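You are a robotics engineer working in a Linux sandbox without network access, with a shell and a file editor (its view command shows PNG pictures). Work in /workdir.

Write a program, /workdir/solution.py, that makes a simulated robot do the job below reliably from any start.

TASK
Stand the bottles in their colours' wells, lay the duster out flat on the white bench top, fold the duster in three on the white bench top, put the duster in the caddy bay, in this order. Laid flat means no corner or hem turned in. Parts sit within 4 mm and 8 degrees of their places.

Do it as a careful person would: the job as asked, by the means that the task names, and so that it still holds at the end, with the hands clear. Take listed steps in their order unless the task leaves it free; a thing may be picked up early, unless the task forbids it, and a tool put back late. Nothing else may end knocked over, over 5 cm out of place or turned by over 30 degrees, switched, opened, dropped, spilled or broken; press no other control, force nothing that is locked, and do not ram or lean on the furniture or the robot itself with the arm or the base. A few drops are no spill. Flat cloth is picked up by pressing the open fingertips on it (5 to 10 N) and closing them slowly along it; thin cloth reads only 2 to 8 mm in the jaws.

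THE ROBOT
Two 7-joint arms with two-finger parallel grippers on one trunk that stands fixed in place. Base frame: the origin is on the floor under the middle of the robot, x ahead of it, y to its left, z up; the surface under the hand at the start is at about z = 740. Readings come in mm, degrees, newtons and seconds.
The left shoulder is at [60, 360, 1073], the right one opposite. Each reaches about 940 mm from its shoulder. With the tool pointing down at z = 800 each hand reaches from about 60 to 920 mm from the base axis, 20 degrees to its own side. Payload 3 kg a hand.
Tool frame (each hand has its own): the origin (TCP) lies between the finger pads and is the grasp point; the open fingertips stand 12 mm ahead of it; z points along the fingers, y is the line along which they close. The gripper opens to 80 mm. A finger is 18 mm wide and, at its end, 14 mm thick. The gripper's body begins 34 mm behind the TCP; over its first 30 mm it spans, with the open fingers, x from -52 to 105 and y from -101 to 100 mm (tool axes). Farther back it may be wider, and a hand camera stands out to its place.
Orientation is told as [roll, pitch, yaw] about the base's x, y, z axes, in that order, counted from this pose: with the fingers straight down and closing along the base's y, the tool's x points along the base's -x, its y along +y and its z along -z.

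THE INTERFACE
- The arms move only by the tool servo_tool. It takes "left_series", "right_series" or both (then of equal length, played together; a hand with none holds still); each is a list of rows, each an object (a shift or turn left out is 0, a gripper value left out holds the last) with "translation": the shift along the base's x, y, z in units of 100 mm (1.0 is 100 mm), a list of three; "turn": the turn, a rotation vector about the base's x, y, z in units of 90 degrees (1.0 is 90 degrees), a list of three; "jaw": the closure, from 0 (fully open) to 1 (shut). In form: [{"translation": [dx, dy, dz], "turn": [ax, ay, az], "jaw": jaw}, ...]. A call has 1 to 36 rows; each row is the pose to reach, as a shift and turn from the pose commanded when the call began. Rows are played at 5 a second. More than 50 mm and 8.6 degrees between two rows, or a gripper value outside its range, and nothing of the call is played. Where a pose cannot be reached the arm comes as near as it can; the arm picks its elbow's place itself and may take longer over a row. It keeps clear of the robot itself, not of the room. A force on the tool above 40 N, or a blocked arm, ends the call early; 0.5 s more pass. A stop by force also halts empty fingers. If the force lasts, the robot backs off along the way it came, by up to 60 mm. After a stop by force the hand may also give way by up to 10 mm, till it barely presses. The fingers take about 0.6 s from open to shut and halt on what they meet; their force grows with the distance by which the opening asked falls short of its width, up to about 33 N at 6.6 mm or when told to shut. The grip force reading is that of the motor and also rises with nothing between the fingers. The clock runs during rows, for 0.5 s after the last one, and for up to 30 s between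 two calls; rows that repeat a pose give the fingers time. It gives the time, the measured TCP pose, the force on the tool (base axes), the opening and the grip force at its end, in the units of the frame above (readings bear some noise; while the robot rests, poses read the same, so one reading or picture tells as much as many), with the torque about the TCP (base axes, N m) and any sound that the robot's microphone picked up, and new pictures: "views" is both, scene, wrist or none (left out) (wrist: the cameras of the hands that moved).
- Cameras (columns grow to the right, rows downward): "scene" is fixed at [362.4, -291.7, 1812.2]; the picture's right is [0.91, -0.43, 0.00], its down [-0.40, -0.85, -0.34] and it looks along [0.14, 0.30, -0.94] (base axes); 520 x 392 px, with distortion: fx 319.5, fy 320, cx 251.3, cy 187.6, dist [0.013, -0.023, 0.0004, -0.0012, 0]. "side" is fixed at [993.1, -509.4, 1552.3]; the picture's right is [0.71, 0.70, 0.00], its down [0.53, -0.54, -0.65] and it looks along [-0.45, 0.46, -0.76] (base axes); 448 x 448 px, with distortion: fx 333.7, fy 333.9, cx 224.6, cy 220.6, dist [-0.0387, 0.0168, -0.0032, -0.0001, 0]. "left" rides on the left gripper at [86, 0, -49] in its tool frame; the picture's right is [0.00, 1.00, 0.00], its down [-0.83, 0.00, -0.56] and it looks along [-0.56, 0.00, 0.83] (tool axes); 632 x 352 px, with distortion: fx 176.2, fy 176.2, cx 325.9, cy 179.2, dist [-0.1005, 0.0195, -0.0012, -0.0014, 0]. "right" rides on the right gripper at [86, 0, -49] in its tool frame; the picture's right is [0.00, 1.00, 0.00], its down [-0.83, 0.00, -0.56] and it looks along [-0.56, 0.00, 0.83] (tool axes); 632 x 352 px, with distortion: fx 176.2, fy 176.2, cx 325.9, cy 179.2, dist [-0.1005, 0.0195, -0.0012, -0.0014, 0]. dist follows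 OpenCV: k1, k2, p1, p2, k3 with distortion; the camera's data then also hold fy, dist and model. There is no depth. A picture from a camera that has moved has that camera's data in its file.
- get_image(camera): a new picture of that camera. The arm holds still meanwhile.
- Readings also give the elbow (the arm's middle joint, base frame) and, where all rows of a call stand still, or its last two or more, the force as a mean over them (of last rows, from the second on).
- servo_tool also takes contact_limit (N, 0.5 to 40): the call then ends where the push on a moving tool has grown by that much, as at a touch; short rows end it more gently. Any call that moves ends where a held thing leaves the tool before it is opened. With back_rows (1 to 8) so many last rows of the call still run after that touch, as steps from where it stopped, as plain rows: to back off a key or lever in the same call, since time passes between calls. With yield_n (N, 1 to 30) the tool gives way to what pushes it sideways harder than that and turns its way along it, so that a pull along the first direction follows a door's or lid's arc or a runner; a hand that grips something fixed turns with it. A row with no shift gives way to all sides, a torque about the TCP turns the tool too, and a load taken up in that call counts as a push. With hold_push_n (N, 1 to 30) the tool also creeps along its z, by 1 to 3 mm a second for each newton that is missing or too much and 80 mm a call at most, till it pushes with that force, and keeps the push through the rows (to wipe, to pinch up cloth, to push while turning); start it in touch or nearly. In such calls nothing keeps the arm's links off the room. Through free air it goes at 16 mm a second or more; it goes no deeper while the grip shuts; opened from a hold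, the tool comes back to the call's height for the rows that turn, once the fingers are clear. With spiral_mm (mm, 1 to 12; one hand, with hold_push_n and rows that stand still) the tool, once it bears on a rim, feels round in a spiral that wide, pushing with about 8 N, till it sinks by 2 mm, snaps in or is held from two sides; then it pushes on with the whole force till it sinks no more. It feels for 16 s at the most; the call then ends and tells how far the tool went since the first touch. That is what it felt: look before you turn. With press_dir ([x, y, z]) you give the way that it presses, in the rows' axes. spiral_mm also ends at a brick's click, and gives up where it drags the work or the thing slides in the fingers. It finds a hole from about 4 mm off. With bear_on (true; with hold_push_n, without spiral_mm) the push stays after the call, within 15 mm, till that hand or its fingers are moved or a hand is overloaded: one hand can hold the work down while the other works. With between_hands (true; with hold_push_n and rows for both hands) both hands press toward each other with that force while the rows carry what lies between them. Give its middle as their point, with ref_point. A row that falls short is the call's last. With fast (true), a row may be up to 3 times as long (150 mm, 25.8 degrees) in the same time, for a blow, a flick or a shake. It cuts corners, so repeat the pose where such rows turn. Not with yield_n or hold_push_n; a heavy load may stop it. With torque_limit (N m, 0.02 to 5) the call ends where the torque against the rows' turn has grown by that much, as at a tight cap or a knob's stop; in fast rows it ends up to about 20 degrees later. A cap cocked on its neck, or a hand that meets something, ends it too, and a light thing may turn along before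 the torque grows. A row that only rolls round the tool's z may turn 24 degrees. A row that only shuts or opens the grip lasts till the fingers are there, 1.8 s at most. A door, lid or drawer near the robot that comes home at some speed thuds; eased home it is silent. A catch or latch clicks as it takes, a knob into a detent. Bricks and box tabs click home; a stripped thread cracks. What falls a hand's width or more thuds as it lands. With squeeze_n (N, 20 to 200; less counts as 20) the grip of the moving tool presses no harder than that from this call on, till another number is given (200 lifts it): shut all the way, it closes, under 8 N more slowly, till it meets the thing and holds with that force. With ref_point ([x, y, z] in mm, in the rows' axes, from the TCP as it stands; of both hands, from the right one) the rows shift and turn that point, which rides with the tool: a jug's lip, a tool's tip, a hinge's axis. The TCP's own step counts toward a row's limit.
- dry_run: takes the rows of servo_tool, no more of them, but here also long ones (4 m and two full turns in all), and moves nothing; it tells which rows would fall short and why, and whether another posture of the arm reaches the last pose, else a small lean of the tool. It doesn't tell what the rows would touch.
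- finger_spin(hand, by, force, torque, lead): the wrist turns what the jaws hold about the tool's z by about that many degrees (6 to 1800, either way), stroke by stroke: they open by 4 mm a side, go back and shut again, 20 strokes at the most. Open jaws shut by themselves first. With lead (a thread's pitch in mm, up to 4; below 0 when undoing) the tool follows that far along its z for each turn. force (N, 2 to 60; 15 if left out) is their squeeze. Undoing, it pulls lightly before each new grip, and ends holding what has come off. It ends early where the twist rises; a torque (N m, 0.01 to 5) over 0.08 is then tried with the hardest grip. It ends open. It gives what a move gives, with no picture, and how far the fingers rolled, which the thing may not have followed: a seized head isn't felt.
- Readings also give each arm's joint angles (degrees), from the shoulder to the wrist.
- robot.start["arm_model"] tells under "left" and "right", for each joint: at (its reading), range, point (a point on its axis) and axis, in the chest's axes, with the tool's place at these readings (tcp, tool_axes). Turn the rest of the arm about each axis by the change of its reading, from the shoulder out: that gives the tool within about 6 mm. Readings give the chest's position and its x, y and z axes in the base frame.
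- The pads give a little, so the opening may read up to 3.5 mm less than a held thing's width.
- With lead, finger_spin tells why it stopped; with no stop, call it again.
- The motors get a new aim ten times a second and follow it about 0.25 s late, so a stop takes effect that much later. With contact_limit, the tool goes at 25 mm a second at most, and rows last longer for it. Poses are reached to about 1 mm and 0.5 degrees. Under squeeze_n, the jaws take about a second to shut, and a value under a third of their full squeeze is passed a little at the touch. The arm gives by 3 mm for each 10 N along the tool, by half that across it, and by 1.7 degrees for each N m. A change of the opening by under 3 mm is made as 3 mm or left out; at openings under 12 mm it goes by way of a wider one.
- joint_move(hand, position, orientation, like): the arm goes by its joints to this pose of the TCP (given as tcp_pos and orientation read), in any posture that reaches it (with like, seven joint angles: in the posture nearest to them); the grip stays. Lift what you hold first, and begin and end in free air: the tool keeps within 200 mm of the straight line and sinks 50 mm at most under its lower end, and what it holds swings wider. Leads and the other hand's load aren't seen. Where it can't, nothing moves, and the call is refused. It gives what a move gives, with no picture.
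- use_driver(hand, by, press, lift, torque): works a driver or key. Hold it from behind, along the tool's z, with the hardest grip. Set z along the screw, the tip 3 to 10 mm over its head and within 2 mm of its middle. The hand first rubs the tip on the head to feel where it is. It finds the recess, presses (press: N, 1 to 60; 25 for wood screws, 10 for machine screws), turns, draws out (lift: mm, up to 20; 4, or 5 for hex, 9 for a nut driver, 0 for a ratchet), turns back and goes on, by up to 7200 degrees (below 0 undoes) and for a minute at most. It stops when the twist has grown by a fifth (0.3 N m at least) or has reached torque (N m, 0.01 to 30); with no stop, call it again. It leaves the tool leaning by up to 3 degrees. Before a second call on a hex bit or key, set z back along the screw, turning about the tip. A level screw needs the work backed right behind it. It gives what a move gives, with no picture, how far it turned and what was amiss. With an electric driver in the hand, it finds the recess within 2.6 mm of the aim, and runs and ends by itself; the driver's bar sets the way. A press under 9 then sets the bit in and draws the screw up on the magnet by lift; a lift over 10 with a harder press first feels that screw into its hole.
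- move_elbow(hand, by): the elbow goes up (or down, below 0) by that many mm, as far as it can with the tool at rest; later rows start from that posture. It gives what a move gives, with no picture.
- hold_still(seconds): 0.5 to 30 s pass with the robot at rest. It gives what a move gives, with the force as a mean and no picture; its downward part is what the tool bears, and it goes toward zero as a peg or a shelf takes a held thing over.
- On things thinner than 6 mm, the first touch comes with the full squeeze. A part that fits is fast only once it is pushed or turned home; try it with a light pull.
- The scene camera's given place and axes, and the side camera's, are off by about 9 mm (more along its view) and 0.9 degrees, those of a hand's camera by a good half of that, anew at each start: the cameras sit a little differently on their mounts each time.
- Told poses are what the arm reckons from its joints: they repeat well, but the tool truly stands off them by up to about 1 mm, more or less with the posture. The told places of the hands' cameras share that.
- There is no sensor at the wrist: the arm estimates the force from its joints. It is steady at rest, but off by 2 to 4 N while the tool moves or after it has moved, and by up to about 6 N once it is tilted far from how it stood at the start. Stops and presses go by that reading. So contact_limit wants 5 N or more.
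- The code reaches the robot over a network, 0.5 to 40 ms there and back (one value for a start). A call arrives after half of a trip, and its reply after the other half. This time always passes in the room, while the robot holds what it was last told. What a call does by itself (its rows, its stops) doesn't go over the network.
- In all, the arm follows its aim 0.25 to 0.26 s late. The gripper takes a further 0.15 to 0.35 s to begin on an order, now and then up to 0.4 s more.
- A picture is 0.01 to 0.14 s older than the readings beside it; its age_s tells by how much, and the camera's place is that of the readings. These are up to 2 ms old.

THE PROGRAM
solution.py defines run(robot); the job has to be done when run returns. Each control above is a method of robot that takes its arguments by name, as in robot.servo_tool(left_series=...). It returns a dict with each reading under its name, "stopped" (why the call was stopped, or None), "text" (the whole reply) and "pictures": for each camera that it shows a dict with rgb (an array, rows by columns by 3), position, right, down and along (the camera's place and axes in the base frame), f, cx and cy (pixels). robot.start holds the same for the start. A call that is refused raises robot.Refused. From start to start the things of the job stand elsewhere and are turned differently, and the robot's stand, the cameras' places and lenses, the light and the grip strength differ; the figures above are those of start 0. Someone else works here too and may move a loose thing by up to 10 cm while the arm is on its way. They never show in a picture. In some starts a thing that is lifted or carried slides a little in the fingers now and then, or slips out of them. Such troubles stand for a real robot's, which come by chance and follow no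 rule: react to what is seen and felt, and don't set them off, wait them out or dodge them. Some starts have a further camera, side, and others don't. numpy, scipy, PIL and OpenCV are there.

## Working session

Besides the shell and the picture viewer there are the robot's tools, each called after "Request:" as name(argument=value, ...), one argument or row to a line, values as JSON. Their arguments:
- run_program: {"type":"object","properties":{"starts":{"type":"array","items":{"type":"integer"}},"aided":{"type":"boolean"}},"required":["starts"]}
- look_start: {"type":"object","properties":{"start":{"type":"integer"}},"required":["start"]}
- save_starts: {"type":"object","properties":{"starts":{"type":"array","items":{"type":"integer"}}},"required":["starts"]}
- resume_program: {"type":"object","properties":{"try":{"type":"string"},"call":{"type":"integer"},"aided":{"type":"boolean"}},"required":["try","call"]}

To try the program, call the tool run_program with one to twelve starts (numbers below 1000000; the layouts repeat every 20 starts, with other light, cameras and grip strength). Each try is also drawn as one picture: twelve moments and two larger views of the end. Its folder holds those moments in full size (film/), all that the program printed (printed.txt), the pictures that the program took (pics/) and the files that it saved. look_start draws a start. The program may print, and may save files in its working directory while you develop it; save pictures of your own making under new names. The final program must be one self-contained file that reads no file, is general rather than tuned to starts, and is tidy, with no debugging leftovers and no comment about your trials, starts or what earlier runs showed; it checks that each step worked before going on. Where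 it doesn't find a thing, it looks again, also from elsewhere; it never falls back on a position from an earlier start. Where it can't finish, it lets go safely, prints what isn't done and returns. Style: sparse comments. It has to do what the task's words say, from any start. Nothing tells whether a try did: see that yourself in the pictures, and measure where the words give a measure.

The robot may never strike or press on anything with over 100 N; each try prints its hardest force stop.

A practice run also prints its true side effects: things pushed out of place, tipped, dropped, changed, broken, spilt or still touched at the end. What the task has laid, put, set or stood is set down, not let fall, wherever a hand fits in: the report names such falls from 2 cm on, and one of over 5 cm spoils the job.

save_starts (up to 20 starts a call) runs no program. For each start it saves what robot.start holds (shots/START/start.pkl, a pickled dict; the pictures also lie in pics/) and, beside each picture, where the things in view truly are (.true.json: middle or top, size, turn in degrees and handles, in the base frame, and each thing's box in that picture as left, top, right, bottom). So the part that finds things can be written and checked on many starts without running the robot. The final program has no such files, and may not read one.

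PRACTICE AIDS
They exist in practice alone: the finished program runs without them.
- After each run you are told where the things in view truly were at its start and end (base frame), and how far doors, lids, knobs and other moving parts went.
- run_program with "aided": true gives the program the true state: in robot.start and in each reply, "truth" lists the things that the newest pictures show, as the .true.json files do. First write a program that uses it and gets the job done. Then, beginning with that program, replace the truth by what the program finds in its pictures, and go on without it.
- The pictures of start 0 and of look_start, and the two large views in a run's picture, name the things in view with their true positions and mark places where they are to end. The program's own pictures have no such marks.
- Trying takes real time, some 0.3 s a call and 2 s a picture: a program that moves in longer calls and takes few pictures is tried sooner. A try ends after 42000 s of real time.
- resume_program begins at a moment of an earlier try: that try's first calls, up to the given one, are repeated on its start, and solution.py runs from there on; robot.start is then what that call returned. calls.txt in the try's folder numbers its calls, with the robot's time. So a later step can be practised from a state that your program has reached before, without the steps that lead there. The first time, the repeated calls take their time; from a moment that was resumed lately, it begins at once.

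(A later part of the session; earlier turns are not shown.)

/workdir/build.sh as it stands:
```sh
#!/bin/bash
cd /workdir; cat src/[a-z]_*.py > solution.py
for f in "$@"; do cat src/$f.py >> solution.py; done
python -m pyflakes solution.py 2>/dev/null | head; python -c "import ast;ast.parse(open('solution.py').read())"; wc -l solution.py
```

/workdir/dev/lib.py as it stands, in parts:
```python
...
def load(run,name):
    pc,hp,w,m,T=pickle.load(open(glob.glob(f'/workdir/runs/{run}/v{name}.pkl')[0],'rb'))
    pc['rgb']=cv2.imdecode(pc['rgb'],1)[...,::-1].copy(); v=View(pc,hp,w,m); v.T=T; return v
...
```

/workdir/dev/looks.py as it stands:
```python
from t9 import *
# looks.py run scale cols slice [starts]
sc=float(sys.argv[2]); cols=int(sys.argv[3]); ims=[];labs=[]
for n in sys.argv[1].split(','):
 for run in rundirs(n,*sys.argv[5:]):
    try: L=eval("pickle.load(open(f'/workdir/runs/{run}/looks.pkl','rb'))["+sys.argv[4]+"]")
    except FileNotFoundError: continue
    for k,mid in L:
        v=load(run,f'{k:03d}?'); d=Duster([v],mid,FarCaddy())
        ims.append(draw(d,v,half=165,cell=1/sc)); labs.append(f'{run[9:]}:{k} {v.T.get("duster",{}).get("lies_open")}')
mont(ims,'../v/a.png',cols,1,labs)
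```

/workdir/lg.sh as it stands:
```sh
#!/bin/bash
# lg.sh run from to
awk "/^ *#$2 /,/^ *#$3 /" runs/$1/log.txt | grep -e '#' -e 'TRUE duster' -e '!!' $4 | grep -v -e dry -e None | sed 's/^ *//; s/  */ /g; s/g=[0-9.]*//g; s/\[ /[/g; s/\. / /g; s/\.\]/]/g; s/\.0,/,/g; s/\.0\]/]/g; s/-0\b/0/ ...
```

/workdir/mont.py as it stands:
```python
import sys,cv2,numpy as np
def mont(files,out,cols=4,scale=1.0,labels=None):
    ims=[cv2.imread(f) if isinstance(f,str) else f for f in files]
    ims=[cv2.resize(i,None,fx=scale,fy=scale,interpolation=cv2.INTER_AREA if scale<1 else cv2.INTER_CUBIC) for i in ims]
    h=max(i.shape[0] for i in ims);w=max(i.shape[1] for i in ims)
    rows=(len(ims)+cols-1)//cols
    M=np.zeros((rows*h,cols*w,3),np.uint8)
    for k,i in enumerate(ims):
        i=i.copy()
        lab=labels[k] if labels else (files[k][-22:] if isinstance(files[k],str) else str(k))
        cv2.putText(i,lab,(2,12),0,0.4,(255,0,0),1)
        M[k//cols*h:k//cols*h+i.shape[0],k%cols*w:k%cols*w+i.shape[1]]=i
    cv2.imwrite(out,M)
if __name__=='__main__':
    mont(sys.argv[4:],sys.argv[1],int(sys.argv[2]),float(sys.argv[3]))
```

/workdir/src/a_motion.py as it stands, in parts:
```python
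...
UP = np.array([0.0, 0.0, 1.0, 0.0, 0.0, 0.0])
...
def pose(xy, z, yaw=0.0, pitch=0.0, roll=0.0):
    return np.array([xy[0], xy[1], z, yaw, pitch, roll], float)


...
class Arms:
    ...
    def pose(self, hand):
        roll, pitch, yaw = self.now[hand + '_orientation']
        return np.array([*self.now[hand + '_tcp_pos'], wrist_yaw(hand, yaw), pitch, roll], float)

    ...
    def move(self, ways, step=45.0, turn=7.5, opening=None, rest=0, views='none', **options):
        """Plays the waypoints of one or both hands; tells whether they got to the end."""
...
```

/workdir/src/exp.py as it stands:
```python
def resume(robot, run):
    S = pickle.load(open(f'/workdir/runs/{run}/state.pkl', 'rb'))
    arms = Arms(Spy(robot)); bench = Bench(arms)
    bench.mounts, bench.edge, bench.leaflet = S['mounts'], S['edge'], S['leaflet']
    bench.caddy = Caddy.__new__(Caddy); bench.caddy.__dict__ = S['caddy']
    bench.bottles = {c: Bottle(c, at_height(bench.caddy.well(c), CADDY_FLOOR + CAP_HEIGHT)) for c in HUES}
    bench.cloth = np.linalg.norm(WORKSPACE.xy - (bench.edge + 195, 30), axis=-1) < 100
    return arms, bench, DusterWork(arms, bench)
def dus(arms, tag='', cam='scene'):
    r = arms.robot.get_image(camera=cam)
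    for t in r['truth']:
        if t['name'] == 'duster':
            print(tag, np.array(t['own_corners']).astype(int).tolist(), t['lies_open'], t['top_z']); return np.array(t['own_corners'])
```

Request:
resume_program(
  try="030_start57",
  call=165,
  aided=true,
)

```text
start 57: the program ran to its end; ended at 1949 s after 695 calls; force stops 0; side effects: none; picture: runs/031_start57/film.png
truly, at the start (base frame, mm): glass cleaner bottle middle [484.0, 456.0, 818.0], turned -68.0 degrees; bath cleaner bottle middle [737.0, 263.0, 818.0], turned 115.0 degrees; wood polish bottle middle [624.0, 288.0, 818.0], turned 175.0 degrees; air freshener bottle middle [715.0, 360.0, 818.0], turned -178.0 degrees; duster middle [522.0, 130.0, 756.0], its own corners [[556.0, 141.0, 742.0], [620.0, 51.0, 742.0], [473.0, 20.0, 763.0], [423.0, 191.0, 742.0]], 45% lying open; white bench top top [695.0, -50.0, 740.0], turned -90.0 degrees; caddy bay top [525.0, -313.0, 744.0], turned -90.0 degrees; address label middle [485.0, 925.0, 815.0], turned -90.0 degrees; label feeder middle [511.0, 925.0, 777.0], turned -90.0 degrees
truly, at the end (base frame, mm): glass cleaner bottle middle [641.0, -424.0, 822.0], turned -67.0 degrees; bath cleaner bottle middle [564.0, -423.0, 822.0], turned 118.0 degrees; wood polish bottle middle [487.0, -423.0, 822.0], turned 172.0 degrees; air freshener bottle middle [409.0, -424.0, 822.0], turned -178.0 degrees; duster middle [523.0, -313.0, 752.0], its own corners [[390.0, -338.0, 758.0], [399.0, -281.0, 773.0], [659.0, -290.0, 765.0], [655.0, -342.0, 751.0]], 34% lying open; white bench top top [695.0, -50.0, 740.0], turned -90.0 degrees; caddy bay top [525.0, -313.0, 744.0], turned -90.0 degrees; caddy middle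 [525.0, -350.0, 767.0], turned -90.0 degrees
0.95 c4 k0 b0 z21; SMOOTH L384 272x246 o=0.98/0.96 c4 k0 b0 z17; flat [[655, -144, 742], [422, -133, 757], [429, 126, 752], [663, 117, 745]] 0.96 757.0
FOLD L397 277x160 o=0.65/0.65 c4 k261 b0 z20; FOLD !! Retry  in fold:1330 call 397
L401 277x160 o=0.65/0.65 c4 k261 b0 z20; FOLD !! Retry  in fold:1330 call 401
L405 277x160 o=0.65/0.65 c4 k261 b0 z20; FOLD !! Retry  in fold:1330 call 405
L409 277x160 o=0.65/0.65 c4 k262 b0 z20; FOLD !! Retry  in fold:1330 call 409
L413 278x160 o=0.65/0.65 c4 k262 b0 z20; !! Retry  in repeat:1111 call 413
L414 278x160 o=0.65/0.65 c4 k262 b0 z20; DRAG L428 278x161 o=0.62/0.62 c4 k263 b0 z20; SAME L442 275x235 o=0.92/0.89 c4 k205 b1 z27; DRAG L456 275x245 o=0.94/0.92 c4 k65 b0 z27; SMOOTH L469 278x247 o=0.96/0.95 c4 k40 b0 z14; FLIP !! Retry  in carry:1194 call 478
L489 262x248 o=0.94/0.93 c4 k0 b0 z14; SAME L503 272x243 o=0.97/0.95 c4 k0 b1 z13; SMOOTH L517 272x248 o=1.00/0.98 c4 k0 b0 z12; flat [[603, -140, 742], [369, -144, 743], [360, 117, 743], [605, 127, 742]] 0.98 752.0
FOLD !! Retry  in fold:1330 call 518
L522 272x248 o=1.00/0.98 c4 k0 b0 z12; FOLD !! Retry  in fold:1330 call 522
L526 272x249 o=1.00/0.98 c4 k0 b0 z12; FOLD !! Retry  in fold:1330 call 526
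L530 272x248 o=1.00/0.98 c4 k0 b0 z12; FOLD L541 280x160 o=0.65/0.65 c4 k259 b1 z32; FOLD !! Retry  in fold:1330 call 541
L545 280x160 o=0.65/0.65 c4 k260 b1 z32; FOLD !! Retry  in fold:1330 call 545
L549 280x160 o=0.65/0.65 c4 k257 b1 z32; FOLD !! Retry  in fold:1330 call 549
L553 280x160 o=0.65/0.65 c4 k257 b1 z32; FOLD !! Retry  in fold:1330 call 553
L557 279x160 o=0.65/0.65 c4 k260 b1 z32; !! Retry  in repeat:1111 call 557
L558 280x160 o=0.65/0.65 c4 k258 b1 z32; DRAG L570 281x160 o=0.65/0.64 c4 k258 b1 z32; SAME L584 280x211 o=0.83/0.8 c4 k460 b2 z26; DRAG L598 277x221 o=0.87/0.85 c4 k266 b1 z21; FLIP L612 273x228 o=0.91/0.89 c4 k225 b0 z27; SAME L626 272x248 o=1.00/0.98 c4 k0 b0 z18; SMOOTH L640 273x249 o=1.00/0.99 c4 k0 b0 z13; flat [[413, -84, 746], [656, -71, 753], [648, 195, 742], [407, 180, 752]] 0.99 753.0
FOLD L653 281x163 o=0.67/0.66 c4 k258 b0 z18; FOLD L664 286x89 o=0.37/0.37 c4 k521 b0 z34; STOW L668 286x89 o=0.37/0.37 c4 k528 b1 z34; BAY [-12.7   4.1] <D mid[ 513.2 -308.7] 271x91 ax0 open=0.339 nc=4 hem=0.28>
 [[379, -335, 760], [387, -278, 775], [648, -286, 765], [643, -338, 751]] 0.35 775.0
BAY [-0.1 -0.3] <D mid[ 525.4 -313.2] 271x92 ax0 open=0.340 nc=4 hem=0.23>
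 [[390, -338, 758], [399, -281, 773], [659, -290, 765], [655, -342, 751]] 0.34 773.0
```

```bash
cd /workdir && head -c 2500 runs/031_start57/printed.txt; echo; grep -h -B1 'dry {.\+}' runs/031_start57/log.txt | cut -c1-280 | grep dry | head -20
```

```text
before [[394, -110, 742], [624, -100, 757], [618, 164, 746], [390, 144, 750]] 0.98 757.0
L2 273x245 o=0.99/0.98 c4 k0 b1 z17; SMOOTH L17 274x251 o=1.02/1.0 c4 k0 b0 z11; flat [[400, -109, 742], [646, -97, 750], [633, 170, 745], [390, 158, 751]] 1.0 751.0
FOLD L29 279x162 o=0.66/0.65 c4 k263 b0 z23; FOLD L40 291x84 o=0.32/0.31 c4 k270 b1 z33; STOW L44 291x84 o=0.32/0.31 c4 k270 b2 z33; BAY [-5.9  5.9] <D mid[ 519.5 -306.7] 271x87 ax178 open=0.338 nc=4 hem=0.58>
 [[390, -317, 772], [397, -259, 768], [656, -276, 758], [642, -320, 764]] 0.35 776.0
BAY [-40.8  -7.8] <D mid[ 484.7 -320.6] 167x119 ax4 open=0.242 nc=5 hem=0.37>
 [[436, -380, 746], [399, -356, 748], [549, -281, 746], [546, -321, 746]] 0.24 818.0
!! Retry  in centre:1374 call 69
L74 175x125 o=0.27/0.24 c4 k292 b0 z78; !! Retry  in repeat:1111 call 74
L75 175x125 o=0.27/0.24 c4 k245 b0 z78; DRAG FETCH L87 237x136 o=0.38/0.36 c5 k278 b2 z47; FLIP L103 269x230 o=0.84/0.81 c4 k240 b0 z33; DRAG L116 272x224 o=0.84/0.82 c4 k256 b0 z27; SAME L135 273x233 o=0.86/0.83 c4 k189 b0 z28; FLIP L149 270x246 o=0.96/0.92 c4 k0 b0 z27; SMOOTH L162 279x241 o=0.92/0.9 c4 k0 b0 z21; SMOOTH L177 274x247 o=1.00/0.98 c4 k0 b0 z17; flat [[629, -82, 745], [385, -66, 750], [400, 200, 749], [635, 177, 749]] 0.98 757.0
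FOLD L189 275x161 o=0.66/0.65 c4 k263 b0 z31; FOLD L200 291x84 o=0.34/0.32 c4 k266 b0 z34; STOW L204 290x84 o=0.33/0.32 c4 k253 b1 z34; BAY [-18.2   1.1] <D mid[ 507.1 -311.7] 269x88 ax177 open=0.310 nc=5 hem=0.53>
 [[377, -271, 759], [390, -310, 760], [641, -332, 749], [630, -291, 754]] 0.3 793.0
BAY [-3.1 -4.8] <D mid[ 522.4 -317.7] 263x100 ax3 open=0.318 nc=5 hem=0.53>
 [[391, -276, 759], [405, -314, 760], [655, -332, 748], [638, -285, 746]] 0.32 787.0
!! Retry  in centre:1374 call 229
L233 283x105 o=0.35/0.32 c5 k289 b0 z47; !! Retry  in repeat:1111 call 233
L234 283x104 o=0.35/0.32 c5 k291 b0 z47; DRAG FETCH L246 259x110 o=0.35/0.34 c4 k228 b1 z40; FLIP L261 274x197 o=0.77/0.75 c4 k494 b0 z21; DRAG #269 t=1023.1 r2 [611.6 -79.7 766.2][-5. -0.  0.] F[ 1.  0. -1.] w=0.0 q3=16 SLIP
!! Retry  in carry:1194 call 269
L273 273x193 o=0.75/0.75 c4 k489 b0 z22; DRAG L287 271x190 o=0.75/0.73 c4 k493 b0 z22; FLIP L306 284x192 o=0.75/0.73 c4 k272 b0 z28; SAME L320 279x202 o=0.81/0.77 c4 k492 b0 z27; DRAG L335 278x205 o=0.80/0.78 c4 k453 b0 z23; FLIP L353 273x222 o=0.87/0.84 c4 k263 b0 z30; SAME L368 273x242 o=0.98/0.95 c4 k0 b0 z21; SMOOTH L384 272x246 o=0.98/0.96 c4 k0 b0 z17; flat [[655, -144, 742], [422, -133, 757], [
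    #104 dry {'left hand would fall short': 'row 4, 5 (row 4: joint 1 at its end (1 is at the shoulder); short by 23.0 mm and 7.0 degrees; no clear posture reaches the last pose from here; it does with the tool turned by [-10.0, -11.0, 0.0] degr'}
    #105 dry {'left hand would fall short': 'row 3, 4 (row 3: the arm would meet the other arm; short by 104.0 mm and 1.0 degrees; another posture of the arm reaches the last pose)'}
    #117 dry {'left hand would fall short': 'row 3, 4 (row 3: the arm would meet the other arm; short by 103.0 mm and 0.0 degrees; another posture of the arm reaches the last pose)'}
    #118 dry {'left hand would fall short': 'row 5, 6 (row 5: the arm would meet the other arm; short by 49.0 mm and 129.0 degrees; no clear posture reaches the last pose from here; it does with the tool turned by [-1.0, -15.0, 0.0] degrees abou'}
    #119 dry {'left hand would fall short': 'row 2, 3 (row 2: the arm would meet the other arm; short by 26.0 mm and 1.0 degrees; no clear posture reaches the last pose from here; it does with the tool turned by [-15.0, 3.0, 0.0] degrees about t', 'right hand would fall short': '
    #120 dry {'left hand would fall short': 'row 5, 6 (row 5: the arm would meet the other arm; short by 69.0 mm and 262.0 degrees; no clear posture reaches the last pose from here; it does with the tool turned by [-13.0, -8.0, 0.0] degrees abou'}
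    #262 dry {'left hand would fall short': 'row 5, 6 (row 5: the arm would meet the other arm; short by 50.0 mm and 135.0 degrees; no clear posture reaches the last pose from here; it does with the tool turned by [-3.0, -30.0, 0.0] degrees abou'}
    #263 dry {'left hand would fall short': 'row 3, 4 (row 3: the arm would meet the other arm; short by 58.0 mm and 0.0 degrees; another posture of the arm reaches the last pose)', 'right hand would fall short': 'row 4 (row 4: the arm would meet the other arm; short by 60.0 mm a
    #274 dry {'left hand would fall short': 'row 5, 6 (row 5: the arm would meet the other arm; short by 59.0 mm and 161.0 degrees; no clear posture reaches the last pose from here; it does with the tool turned by [0.0, -15.0, 0.0] degrees about'}
    #275 dry {'left hand would fall short': 'row 3, 4 (row 3: the arm would meet the other arm; short by 75.0 mm and 0.0 degrees; another posture of the arm reaches the last pose)', 'right hand would fall short': 'row 4 (row 4: the arm would meet the other arm; short by 71.0 mm a
    #276 dry {'left hand would fall short': 'row 5, 6 (row 5: the arm would meet the other arm; short by 63.0 mm and 250.0 degrees; no clear posture reaches the last pose from here; it does with the tool turned by [-15.0, 0.0, 0.0] degrees about'}
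    #277 dry {'left hand would fall short': 'row 3, 4 (row 3: the arm would meet the other arm; short by 60.0 mm and 2.0 degrees; no clear posture reaches the last pose from here; it does with the tool turned by [-14.0, -5.0, 0.0] degrees about ', 'right hand would fall short': '
    #288 dry {'left hand would fall short': 'row 3, 4 (row 3: the arm would meet the other arm; short by 53.0 mm and 0.0 degrees; another posture of the arm reaches the last pose)', 'right hand would fall short': 'row 4 (row 4: the arm would meet the other arm; short by 60.0 mm a
    #289 dry {'left hand would fall short': 'row 5, 6 (row 5: the arm would meet the other arm; short by 66.0 mm and 173.0 degrees; another posture of the arm reaches the last pose)'}
    #290 dry {'left hand would fall short': 'row 2 (row 2: the arm would meet the other arm; short by 44.0 mm and 1.0 degrees; no clear posture reaches the last pose from here; it does with the tool turned by [-15.0, -2.0, 0.0] degrees about the', 'right hand would fall short': '
    #291 dry {'left hand would fall short': 'row 5, 6 (row 5: the arm would meet the other arm; short by 78.0 mm and 290.0 degrees; no clear posture reaches the last pose from here; it does with the tool turned by [-11.0, -10.0, 0.0] degrees abo'}
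    #321 dry {'left hand would fall short': 'row 3, 4 (row 3: the arm would meet the other arm; short by 22.0 mm and 1.0 degrees; no clear posture reaches the last pose from here; it does with the tool turned by [-2.0, -15.0, 0.0] degrees about ', 'right hand would fall short': '
    #322 dry {'left hand would fall short': 'row 4 (row 4: the arm would meet the other arm; short by 61.0 mm and 26.0 degrees; no clear posture reaches the last pose from here; it does with the tool turned by [-10.0, -11.0, 0.0] degrees about t'}
    #336 dry {'left hand would fall short': 'row 5, 6 (row 5: the arm would meet the other arm; short by 47.0 mm and 123.0 degrees; no clear posture reaches the last pose from here; it does with the tool turned by [9.0, -12.0, 0.0] degrees about'}
    #337 dry {'left hand would fall short': 'row 3, 4 (row 3: the arm would meet the other arm; short by 97.0 mm and 2.0 degrees; another posture of the arm reaches the last pose)', 'right hand would fall short': 'row 4 (row 4: the arm would meet the other arm; short by 71.0 mm a
```

```bash
cd /workdir && grep -h 'dry {.\+}' runs/031_start57/log.txt | awk '{print}' | grep -e '#39[0-9]' -e '#51[0-9]' -e '#54[0-9]' | cut -c1-280; awk '/^ *#395 /,/^ *#399 /' runs/031_start57/log.txt | cut -c1-200; cd dev; python looks.py 31 0.6 9 ':'
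```

```text
    #395 t=1292.3 l11 [596.7 103.2 829.7][-89.   0.  -0.] F[ 0. -0.  3.] w=50.1 q3=6 r11 [ 585.1 -129.8  830.1][94.  0.  0.] F[2. 0. 0.] w=50.1 q3=19   
    look[]
      #396 t=1296.2 l17 [ 429.   460.6 1080.3][-0. -0.  0.] F[-1. -1.  2.] w=50.1 q3=-9   
      #397 t=1298.5 r9 [578.8  46.5 965.1][90. 20. -0.] F[ 2.  1. -1.] w=80.1 q3=21   
         TRUE duster [566.0, -8.0, 745.0]  [[649.0, -146.0, 742.0], [565.0, -138.0, 760.0], [574.0, 121.0, 759.0], [658.0, 118.0, 749.0]] 0.65 760.0
    look -> <D mid[576.7  -8.7] 277x160 ax88 open=0.650 nc=4 hem=0.69>
    thirds[]
    thirds -> 2
repeat[<bound method _say.<locals>.w of <<run_p]
  thirds[]
  thirds -> 2
  fold[0]
    thirds[]
    thirds -> 2
    grips[160,429,3]
!! Retry  in fold:1330 call 397
  let_go[]
    #398 t=1299.9 l1 [ 429.9  460.  1079.9][-0. -0.  0.] F[2. 1. 1.] w=40.3 q3=-9 r1 [578.7  46.4 964.8][90. 20. -0.] F[ 2.  1. -0.] w=40.0 q3=21   
    #399 t=1301.4 l5 [ 429.4  460.1 1140.5][-0. -0.  0.] F[ 1.  0. -0.] w=40.3 q3=-8 r5 [ 579.2   46.4 1024.9][90. 20. -0.] F[ 1.  0. -2.] w=40.0 q3=21   
```

View /workdir/v/a.png

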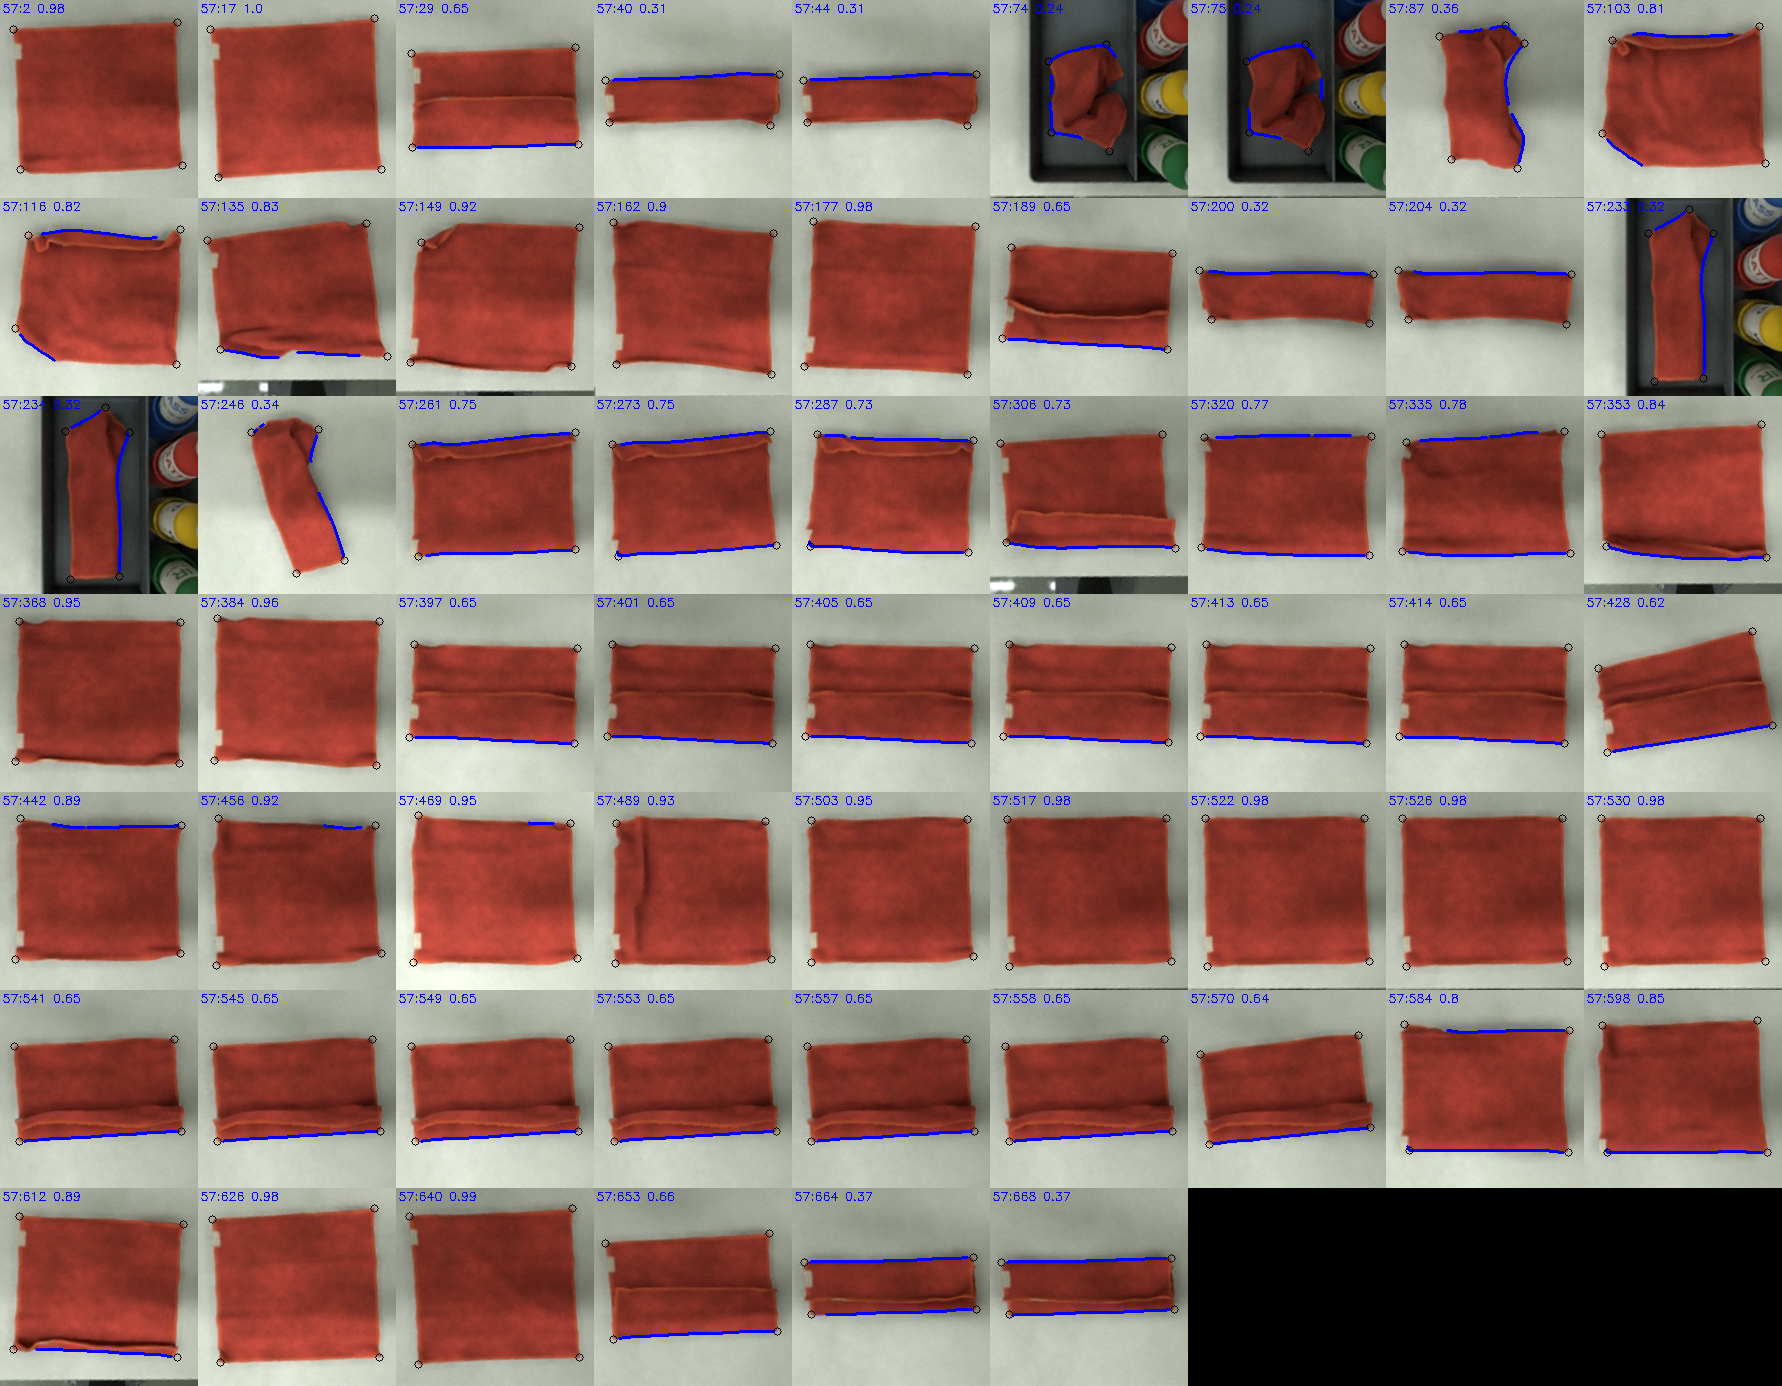

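```bash
cd /workdir && ./lg.sh 031_start57 44 69; ./lg.sh 031_start57 218 229; ./lg.sh 031_start57 682 695; ./lg.sh 031_start57 2 17;  cd dev; python - <<'E'
from lib import *
ims=[];labs=[]
for k in (41,42,43,57,58,59,60,61,68,69,218,219,220,221,228,229,682,683,684,685,693,694):
    try: v=load('031_start57',f'{k:03d}r')
    except IndexError: continue
    ims.append(v.picture['rgb'][:280,140:500,::-1]); labs.append(str(k))
mont(ims,'../v/a.png',5,1,labs)
E
```

```text
#44 t=472.6 r16 [515.8 93.6 965.2][90 20 0] F[1 0 -1] w=80.1 q3=40 
#45 t=475.9 r13 [514.6 -81.7 898.5][-1 0 0] F[1 2 -1] w=50.1 q3=32 
#46 t=478.3 r9 [514 -81.3 767.5][-1 0 0] F[1 0 0] w=50.1 q3=21 
#47 t=480.0 r6 [514.7 -81.6 759.7][-1 0 0] F[0 -2 6] w=49.8 q3=20 
#48 t=482.8 r1 [514.5 -81.3 759.6][-1 0 0] F[2 -1 5] w=7.3 q3=20 
#49 t=483.8 r2 [514.2 -81.5 769.7][0 0 0] F[2 1 0] w=7.3 q3=22 
#50 t=491.5 r36 [645.6 -305 1070.6][-90 0 0] F[0 1 -1] w=6.7 q3=14 
#51 t=492.6 r3 [645.3 -304.3 1069.4][-90 0 0] F[1 0 0] w=6.7 q3=14 
#52 t=500.2 r35 [410.3 -305.8 772.4][-90 0 0] F[2 0 0] w=6.7 q3=4 
#53 t=501.3 r1 [410.3 -305.7 772.5][-90 0 0] F[2 0 0] w=39.5 q3=4 
#54 t=502.8 r5 [409.9 -304.8 831.6][-90 0 0] F[1 0 0] w=39.8 q3=8 
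#55 t=504.9 r4 [410.6 -305.4 990.7][-90 0 0] F[1 0 -1] w=39.8 q3=7 
#56 t=509.2 r15 [504.7 -240.4 990 ][0 10 0] F[2 -1 1] w=79.8 q3=-2 
TRUE duster [517, -311, 752] [[390, -317, 772], [397, -259, 768], [656, -276, 758], [642, -320, 764]] 0.35 776.0
#57 t=511.4 r7 [665.5 -339.7 989.7][0 30 0] F[1 1 2] w=79.8 q3=-7 
#59 t=515.4 r14 [519.7 -307 969.7][-91 -10 0] F[1 0 -1] w=79.8 q3=-6 
#60 t=518.2 r11 [519.1 -306.8 778.3][-91 -10 0] F[1 1 1] w=79.8 q3=-16 
#61 t=519.9 r6 [519.5 -307.5 773.1][-91 -10 0] F[1 0 2] w=79.8 q3=-16 
#62 t=521.6 r6 [519.6 -308.4 766.9][-91 -10 0] F[1 1 1] w=79.8 q3=-15 
#63 t=523.4 r6 [519.5 -308.5 764.5][-91 -10 0] F[2 1 4] w=79.5 q3=-15 
#64 t=525.1 r6 [525.3 -314.2 764.5][-89 -10 0] F[0 1 2] w=79.5 q3=-19 
#65 t=526.6 r5 [524.7 -314.6 822.7][-89 -10 0] F[1 0 -1] w=79.5 q3=-23 
#66 t=527.9 r4 [524.5 -314.9 990.2][-89 -10 0] F[2 1 -2] w=79.8 q3=-24 
#67 t=531.5 r15 [505.2 -239.1 990.4][0 10 0] F[2 -1 -1] w=79.8 q3=-28 
TRUE duster [484, -317, 767] [[436, -380, 746], [399, -356, 748], [549, -281, 746], [546, -321, 746]] 0.24 818.0
#68 t=533.4 r7 [666.4 -339.8 990.1][0 30 0] F[1 0 2] w=79.8 q3=-33 
#218 t=899.1 r7 [665.6 -340 989.4][0 30 0] F[2 0 1] w=80.1 q3=-26 
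#220 t=903.1 r14 [507.3 -312 970.5][-92 -10 0] F[1 1 -1] w=80.1 q3=-25 
#221 t=905.8 r11 [507.2 -310.9 778.8][-92 -10 0] F[1 0 1] w=80.1 q3=-24 
#222 t=907.6 r6 [507.1 -311.3 774.8][-92 -10 0] F[1 0 2] w=80.1 q3=-24 
#223 t=909.3 r6 [506.9 -311.7 772.2][-92 -10 0] F[2 2 4] w=80.1 q3=-24 
#224 t=912.0 r11 [524.2 -313.1 771.9][-88 -10 0] F[0 1 1] w=79.8 q3=-23 
#225 t=913.5 r5 [524.2 -313.2 831.5][-88 -10 0] F[1 0 -2] w=80.1 q3=-28 
#226 t=914.9 r4 [524.4 -313.5 990.4][-88 -10 0] F[1 1 -2] w=80.1 q3=-31 
#227 t=918.4 r15 [506 -240.2 990.1][0 10 0] F[2 -2 0] w=80.1 q3=-35 
TRUE duster [524, -315, 756] [[391, -276, 759], [405, -314, 760], [655, -332, 748], [638, -285, 746]] 0.32 787.0
#228 t=920.4 r7 [664.6 -338.8 989.2][0 30 0] F[2 0 1] w=80.1 q3=-38 
#682 t=1924.2 r7 [664.7 -339.3 990 ][0 30 0] F[1 0 2] w=79.8 q3=-8 
#684 t=1928.3 r14 [513.8 -309.2 969.9][-90 -10 0] F[1 0 -1] w=79.8 q3=-7 
#685 t=1931.0 r11 [513.7 -307.9 778.2][-90 -10 0] F[1 0 1] w=79.8 q3=-16 
#686 t=1932.8 r6 [513.6 -309.6 773.1][-90 -10 0] F[1 0 0] w=79.8 q3=-16 
#687 t=1934.5 r6 [513.3 -310.9 766.2][-90 -10 0] F[1 0 3] w=79.8 q3=-16 
#688 t=1936.2 r6 [513.4 -310.8 764.3][-90 -10 0] F[1 0 4] w=79.8 q3=-16 
#689 t=1938.4 r8 [525.9 -315.2 764.2][-90 -10 0] F[-2 0 2] w=79.8 q3=-21 
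#690 t=1939.9 r5 [526.3 -315.5 823.1][-90 -10 0] F[0 0 -1] w=79.8 q3=-26 
#691 t=1941.2 r4 [525.6 -316.2 990.3][-90 -10 0] F[0 1 -1] w=79.8 q3=-29 
#692 t=1944.8 r15 [506.6 -238.4 990 ][0 10 0] F[0 0 0] w=79.8 q3=-32 
TRUE duster [523, -313, 752] [[390, -338, 758], [399, -281, 773], [659, -290, 765], [655, -342, 751]] 0.34 773.0
#693 t=1946.7 r7 [665.8 -340.4 989.8][0 30 0] F[1 -2 2] w=79.8 q3=-36 
#695 t=1949.3 r7 [429.3 -439.9 1079.9][0 0 0] F[3 0 -1] w=79.8 q3=-37 
#2 t=366.5 r4 [515.1 84.7 965.3][90 20 0] F[1 0 0] w=80.1 q3=44 
#3 t=371.6 l18 [591 133.1 844.2][-129 0 0] F[0 -1 0] w=0.0 q3=-37 r18 [417.5 -80.3 844.3][51 0 0] F[4 0 1] w=0.0 q3=45 
#4 t=374.3 l7 [591.5 132.4 761 ][-129 0 0] F[0 0 0] w=0.0 q3=-29 r7 [417.8 -80.4 762 ][51 0 0] F[1 0 0] w=0.0 q3=27 
#5 t=376.0 l6 [591.8 132.4 755.5][-129 0 0] F[0 -1 2] w=0.0 q3=-28 r6 [417.6 -80.1 756.1][51 0 0] F[2 0 2] w=0.0 q3=26 
#6 t=377.7 l6 [591.8 132.5 755.4][-129 0 0] F[-1 0 3] w=0.0 q3=-28 r6 [417.4 -80.2 755.4][51 0 0] F[2 0 4] w=0.0 q3=26 
#7 t=378.6 l2 [592.4 133.7 755.5][-129 0 0] F[-1 -2 2] w=0.0 q3=-28 r2 [416.8 -81.9 755.5][51 0 0] F[2 0 4] w=0.0 q3=26 
#8 t=382.8 l18 [627.3 177.1 843.9][-129 0 0] F[1 0 -1] w=0.0 q3=-36 r18 [381.8 -126 844.3][51 0 0] F[1 0 -1] w=0.0 q3=54 
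#9 t=385.7 l12 [411.5 123.5 844.2][-46 0 0] F[1 0 -1] w=0.0 q3=-62 r12 [599.7 -72.4 844 ][134 0 0] F[0 0 0] w=0.0 q3=48 
#10 t=387.6 l7 [410.1 122.8 762 ][-46 0 0] F[-1 2 0] w=0.0 q3=-37 r7 [599.8 -73.5 761.7][134 0 0] F[2 0 1] w=0.0 q3=40 
#11 t=389.4 l6 [410.4 123.1 755.6][-46 0 0] F[-1 0 3] w=0.0 q3=-35 r6 [599.7 -73.4 757.8][134 0 0] F[3 -1 1] w=0.0 q3=40 
#12 t=391.1 l6 [410.3 123.1 755.3][-46 0 0] F[0 -1 4] w=0.0 q3=-35 r6 [600 -73.4 755.7][134 0 0] F[2 -1 4] w=0.0 q3=39 
#13 t=392.0 l2 [408.1 125.1 755.3][-46 0 0] F[0 -1 4] w=0.0 q3=-35 r2 [601.4 -75.2 755.8][134 0 0] F[0 1 3] w=0.0 q3=39 
#14 t=396.2 l17 [370 165.4 844.2][-46 0 0] F[-1 -1 0] w=0.0 q3=-92 r17 [639.8 -115.2 844.1][134 0 0] F[0 0 0] w=0.0 q3=46 
#15 t=400.1 l12 [430.2 458.7 1079.7][0 0 0] F[1 -2 0] w=0.0 q3=-134 
#16 t=405.4 
#17 t=408.1 r11 [503.2 79.2 964.6][90 20 0] F[2 1 0] w=79.8 q3=43 
```

View /workdir/v/a.png

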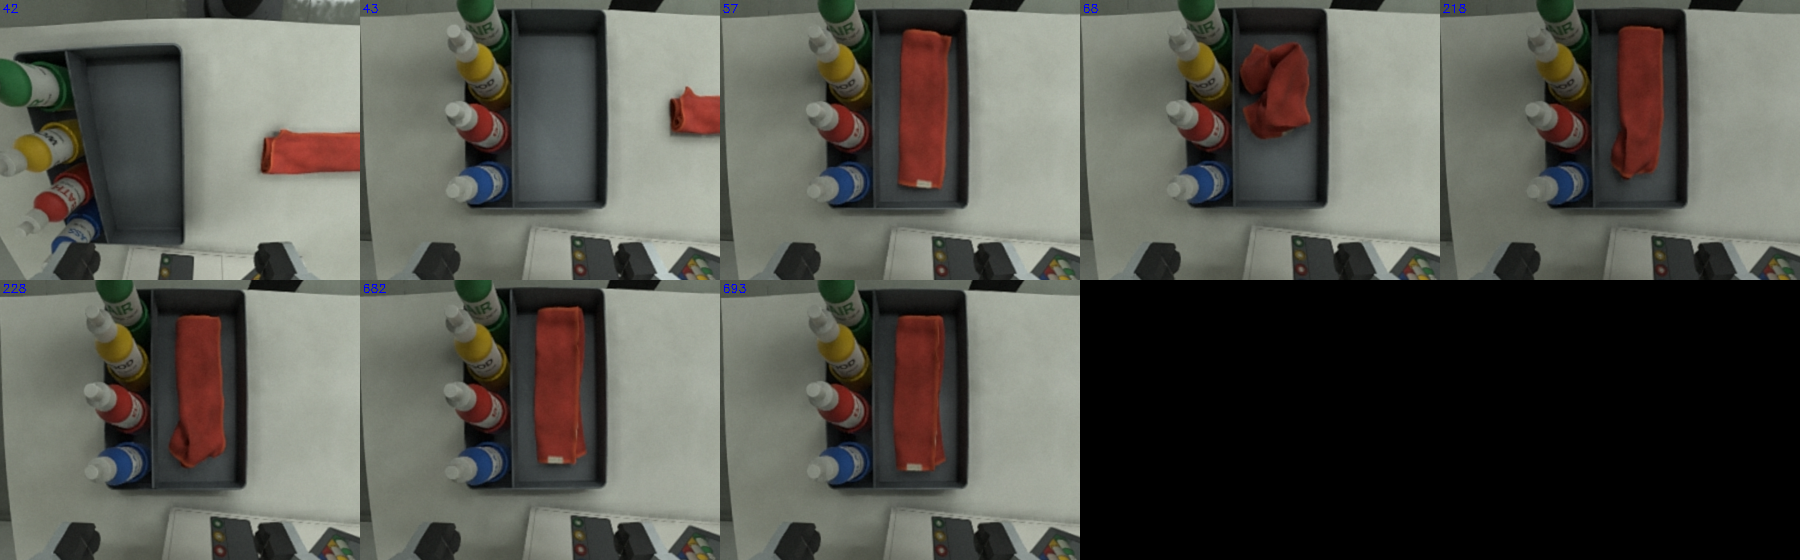

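```bash
cd /workdir && sed -n '224,232p' runs/031_start57/calls.txt | cut -c1-150; cat > src/run_x.py <<'E'
def run(robot):
    arms, bench, d = resume(robot, '030_start57'); hand = 'right'
    dus(arms, 'pressed', 'right')
    arms.move({hand: arms.pose(hand) + pose((5.9, -5.9), 0, 2)}, step=2, turn=1.5, rest=1)
    dus(arms, 'slid', 'right')
    for k in (12, 24, 24, 50):
        arms.move({hand: arms.pose(hand) + k * UP}, step=12)
        dus(arms, 'up', 'right')
E
./build.sh debug exp run_x
```

```text
224 515.4 s servo_tool
225 518.2 s servo_tool
226 519.9 s servo_tool
227 521.6 s servo_tool
228 523.4 s servo_tool
229 525.1 s servo_tool
230 526.6 s servo_tool
231 527.9 s servo_tool
232 531.5 s servo_tool
1483 solution.py
```

Request:
resume_program(
  try="031_start57",
  call=228,
  aided=true,
)

```text
start 57: the program ran to its end; ended at 532 s after 11 calls; force stops 0; side effects: none; picture: runs/032_start57/film.png
truly, at the start (base frame, mm): glass cleaner bottle middle [484.0, 456.0, 818.0], turned -68.0 degrees; bath cleaner bottle middle [737.0, 263.0, 818.0], turned 115.0 degrees; wood polish bottle middle [624.0, 288.0, 818.0], turned 175.0 degrees; air freshener bottle middle [715.0, 360.0, 818.0], turned -178.0 degrees; duster middle [522.0, 130.0, 756.0], its own corners [[556.0, 141.0, 742.0], [620.0, 51.0, 742.0], [473.0, 20.0, 763.0], [423.0, 191.0, 742.0]], 45% lying open; white bench top top [695.0, -50.0, 740.0], turned -90.0 degrees; caddy bay top [525.0, -313.0, 744.0], turned -90.0 degrees; address label middle [485.0, 925.0, 815.0], turned -90.0 degrees; label feeder middle [511.0, 925.0, 777.0], turned -90.0 degrees
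truly, at the end (base frame, mm): glass cleaner bottle middle [641.0, -424.0, 822.0], turned -67.0 degrees; bath cleaner bottle middle [564.0, -423.0, 822.0], turned 118.0 degrees; wood polish bottle middle [487.0, -423.0, 822.0], turned 172.0 degrees; air freshener bottle middle [409.0, -424.0, 822.0], turned -178.0 degrees; duster middle [505.0, -317.0, 754.0], its own corners [[377.0, -330.0, 757.0], [384.0, -278.0, 762.0], [635.0, -288.0, 748.0], [626.0, -324.0, 765.0]], 30% lying open; white bench top top [695.0, -50.0, 740.0], turned -90.0 degrees; caddy bay top [525.0, -312.0, 744.0], turned -90.0 degrees; caddy middle [525.0, -350.0, 767.0], turned -90.0 degrees; caddy leaflet middle [849.0, -166.0, 873.0], turned -97.0 degrees
pressed [[372, -324, 758], [378, -272, 762], [631, -281, 758], [618, -317, 763]] 0.29 773.0
slid [[377, -330, 757], [384, -278, 762], [635, -283, 759], [624, -321, 763]] 0.3 773.0
up [[377, -330, 757], [384, -278, 762], [636, -284, 753], [625, -323, 765]] 0.3 771.0
up [[377, -330, 757], [384, -278, 762], [635, -288, 748], [626, -324, 765]] 0.3 771.0
up [[377, -330, 757], [384, -278, 762], [635, -288, 748], [626, -324, 765]] 0.3 771.0
up [[377, -330, 757], [384, -278, 762], [635, -288, 748], [626, -324, 765]] 0.3 771.0
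```

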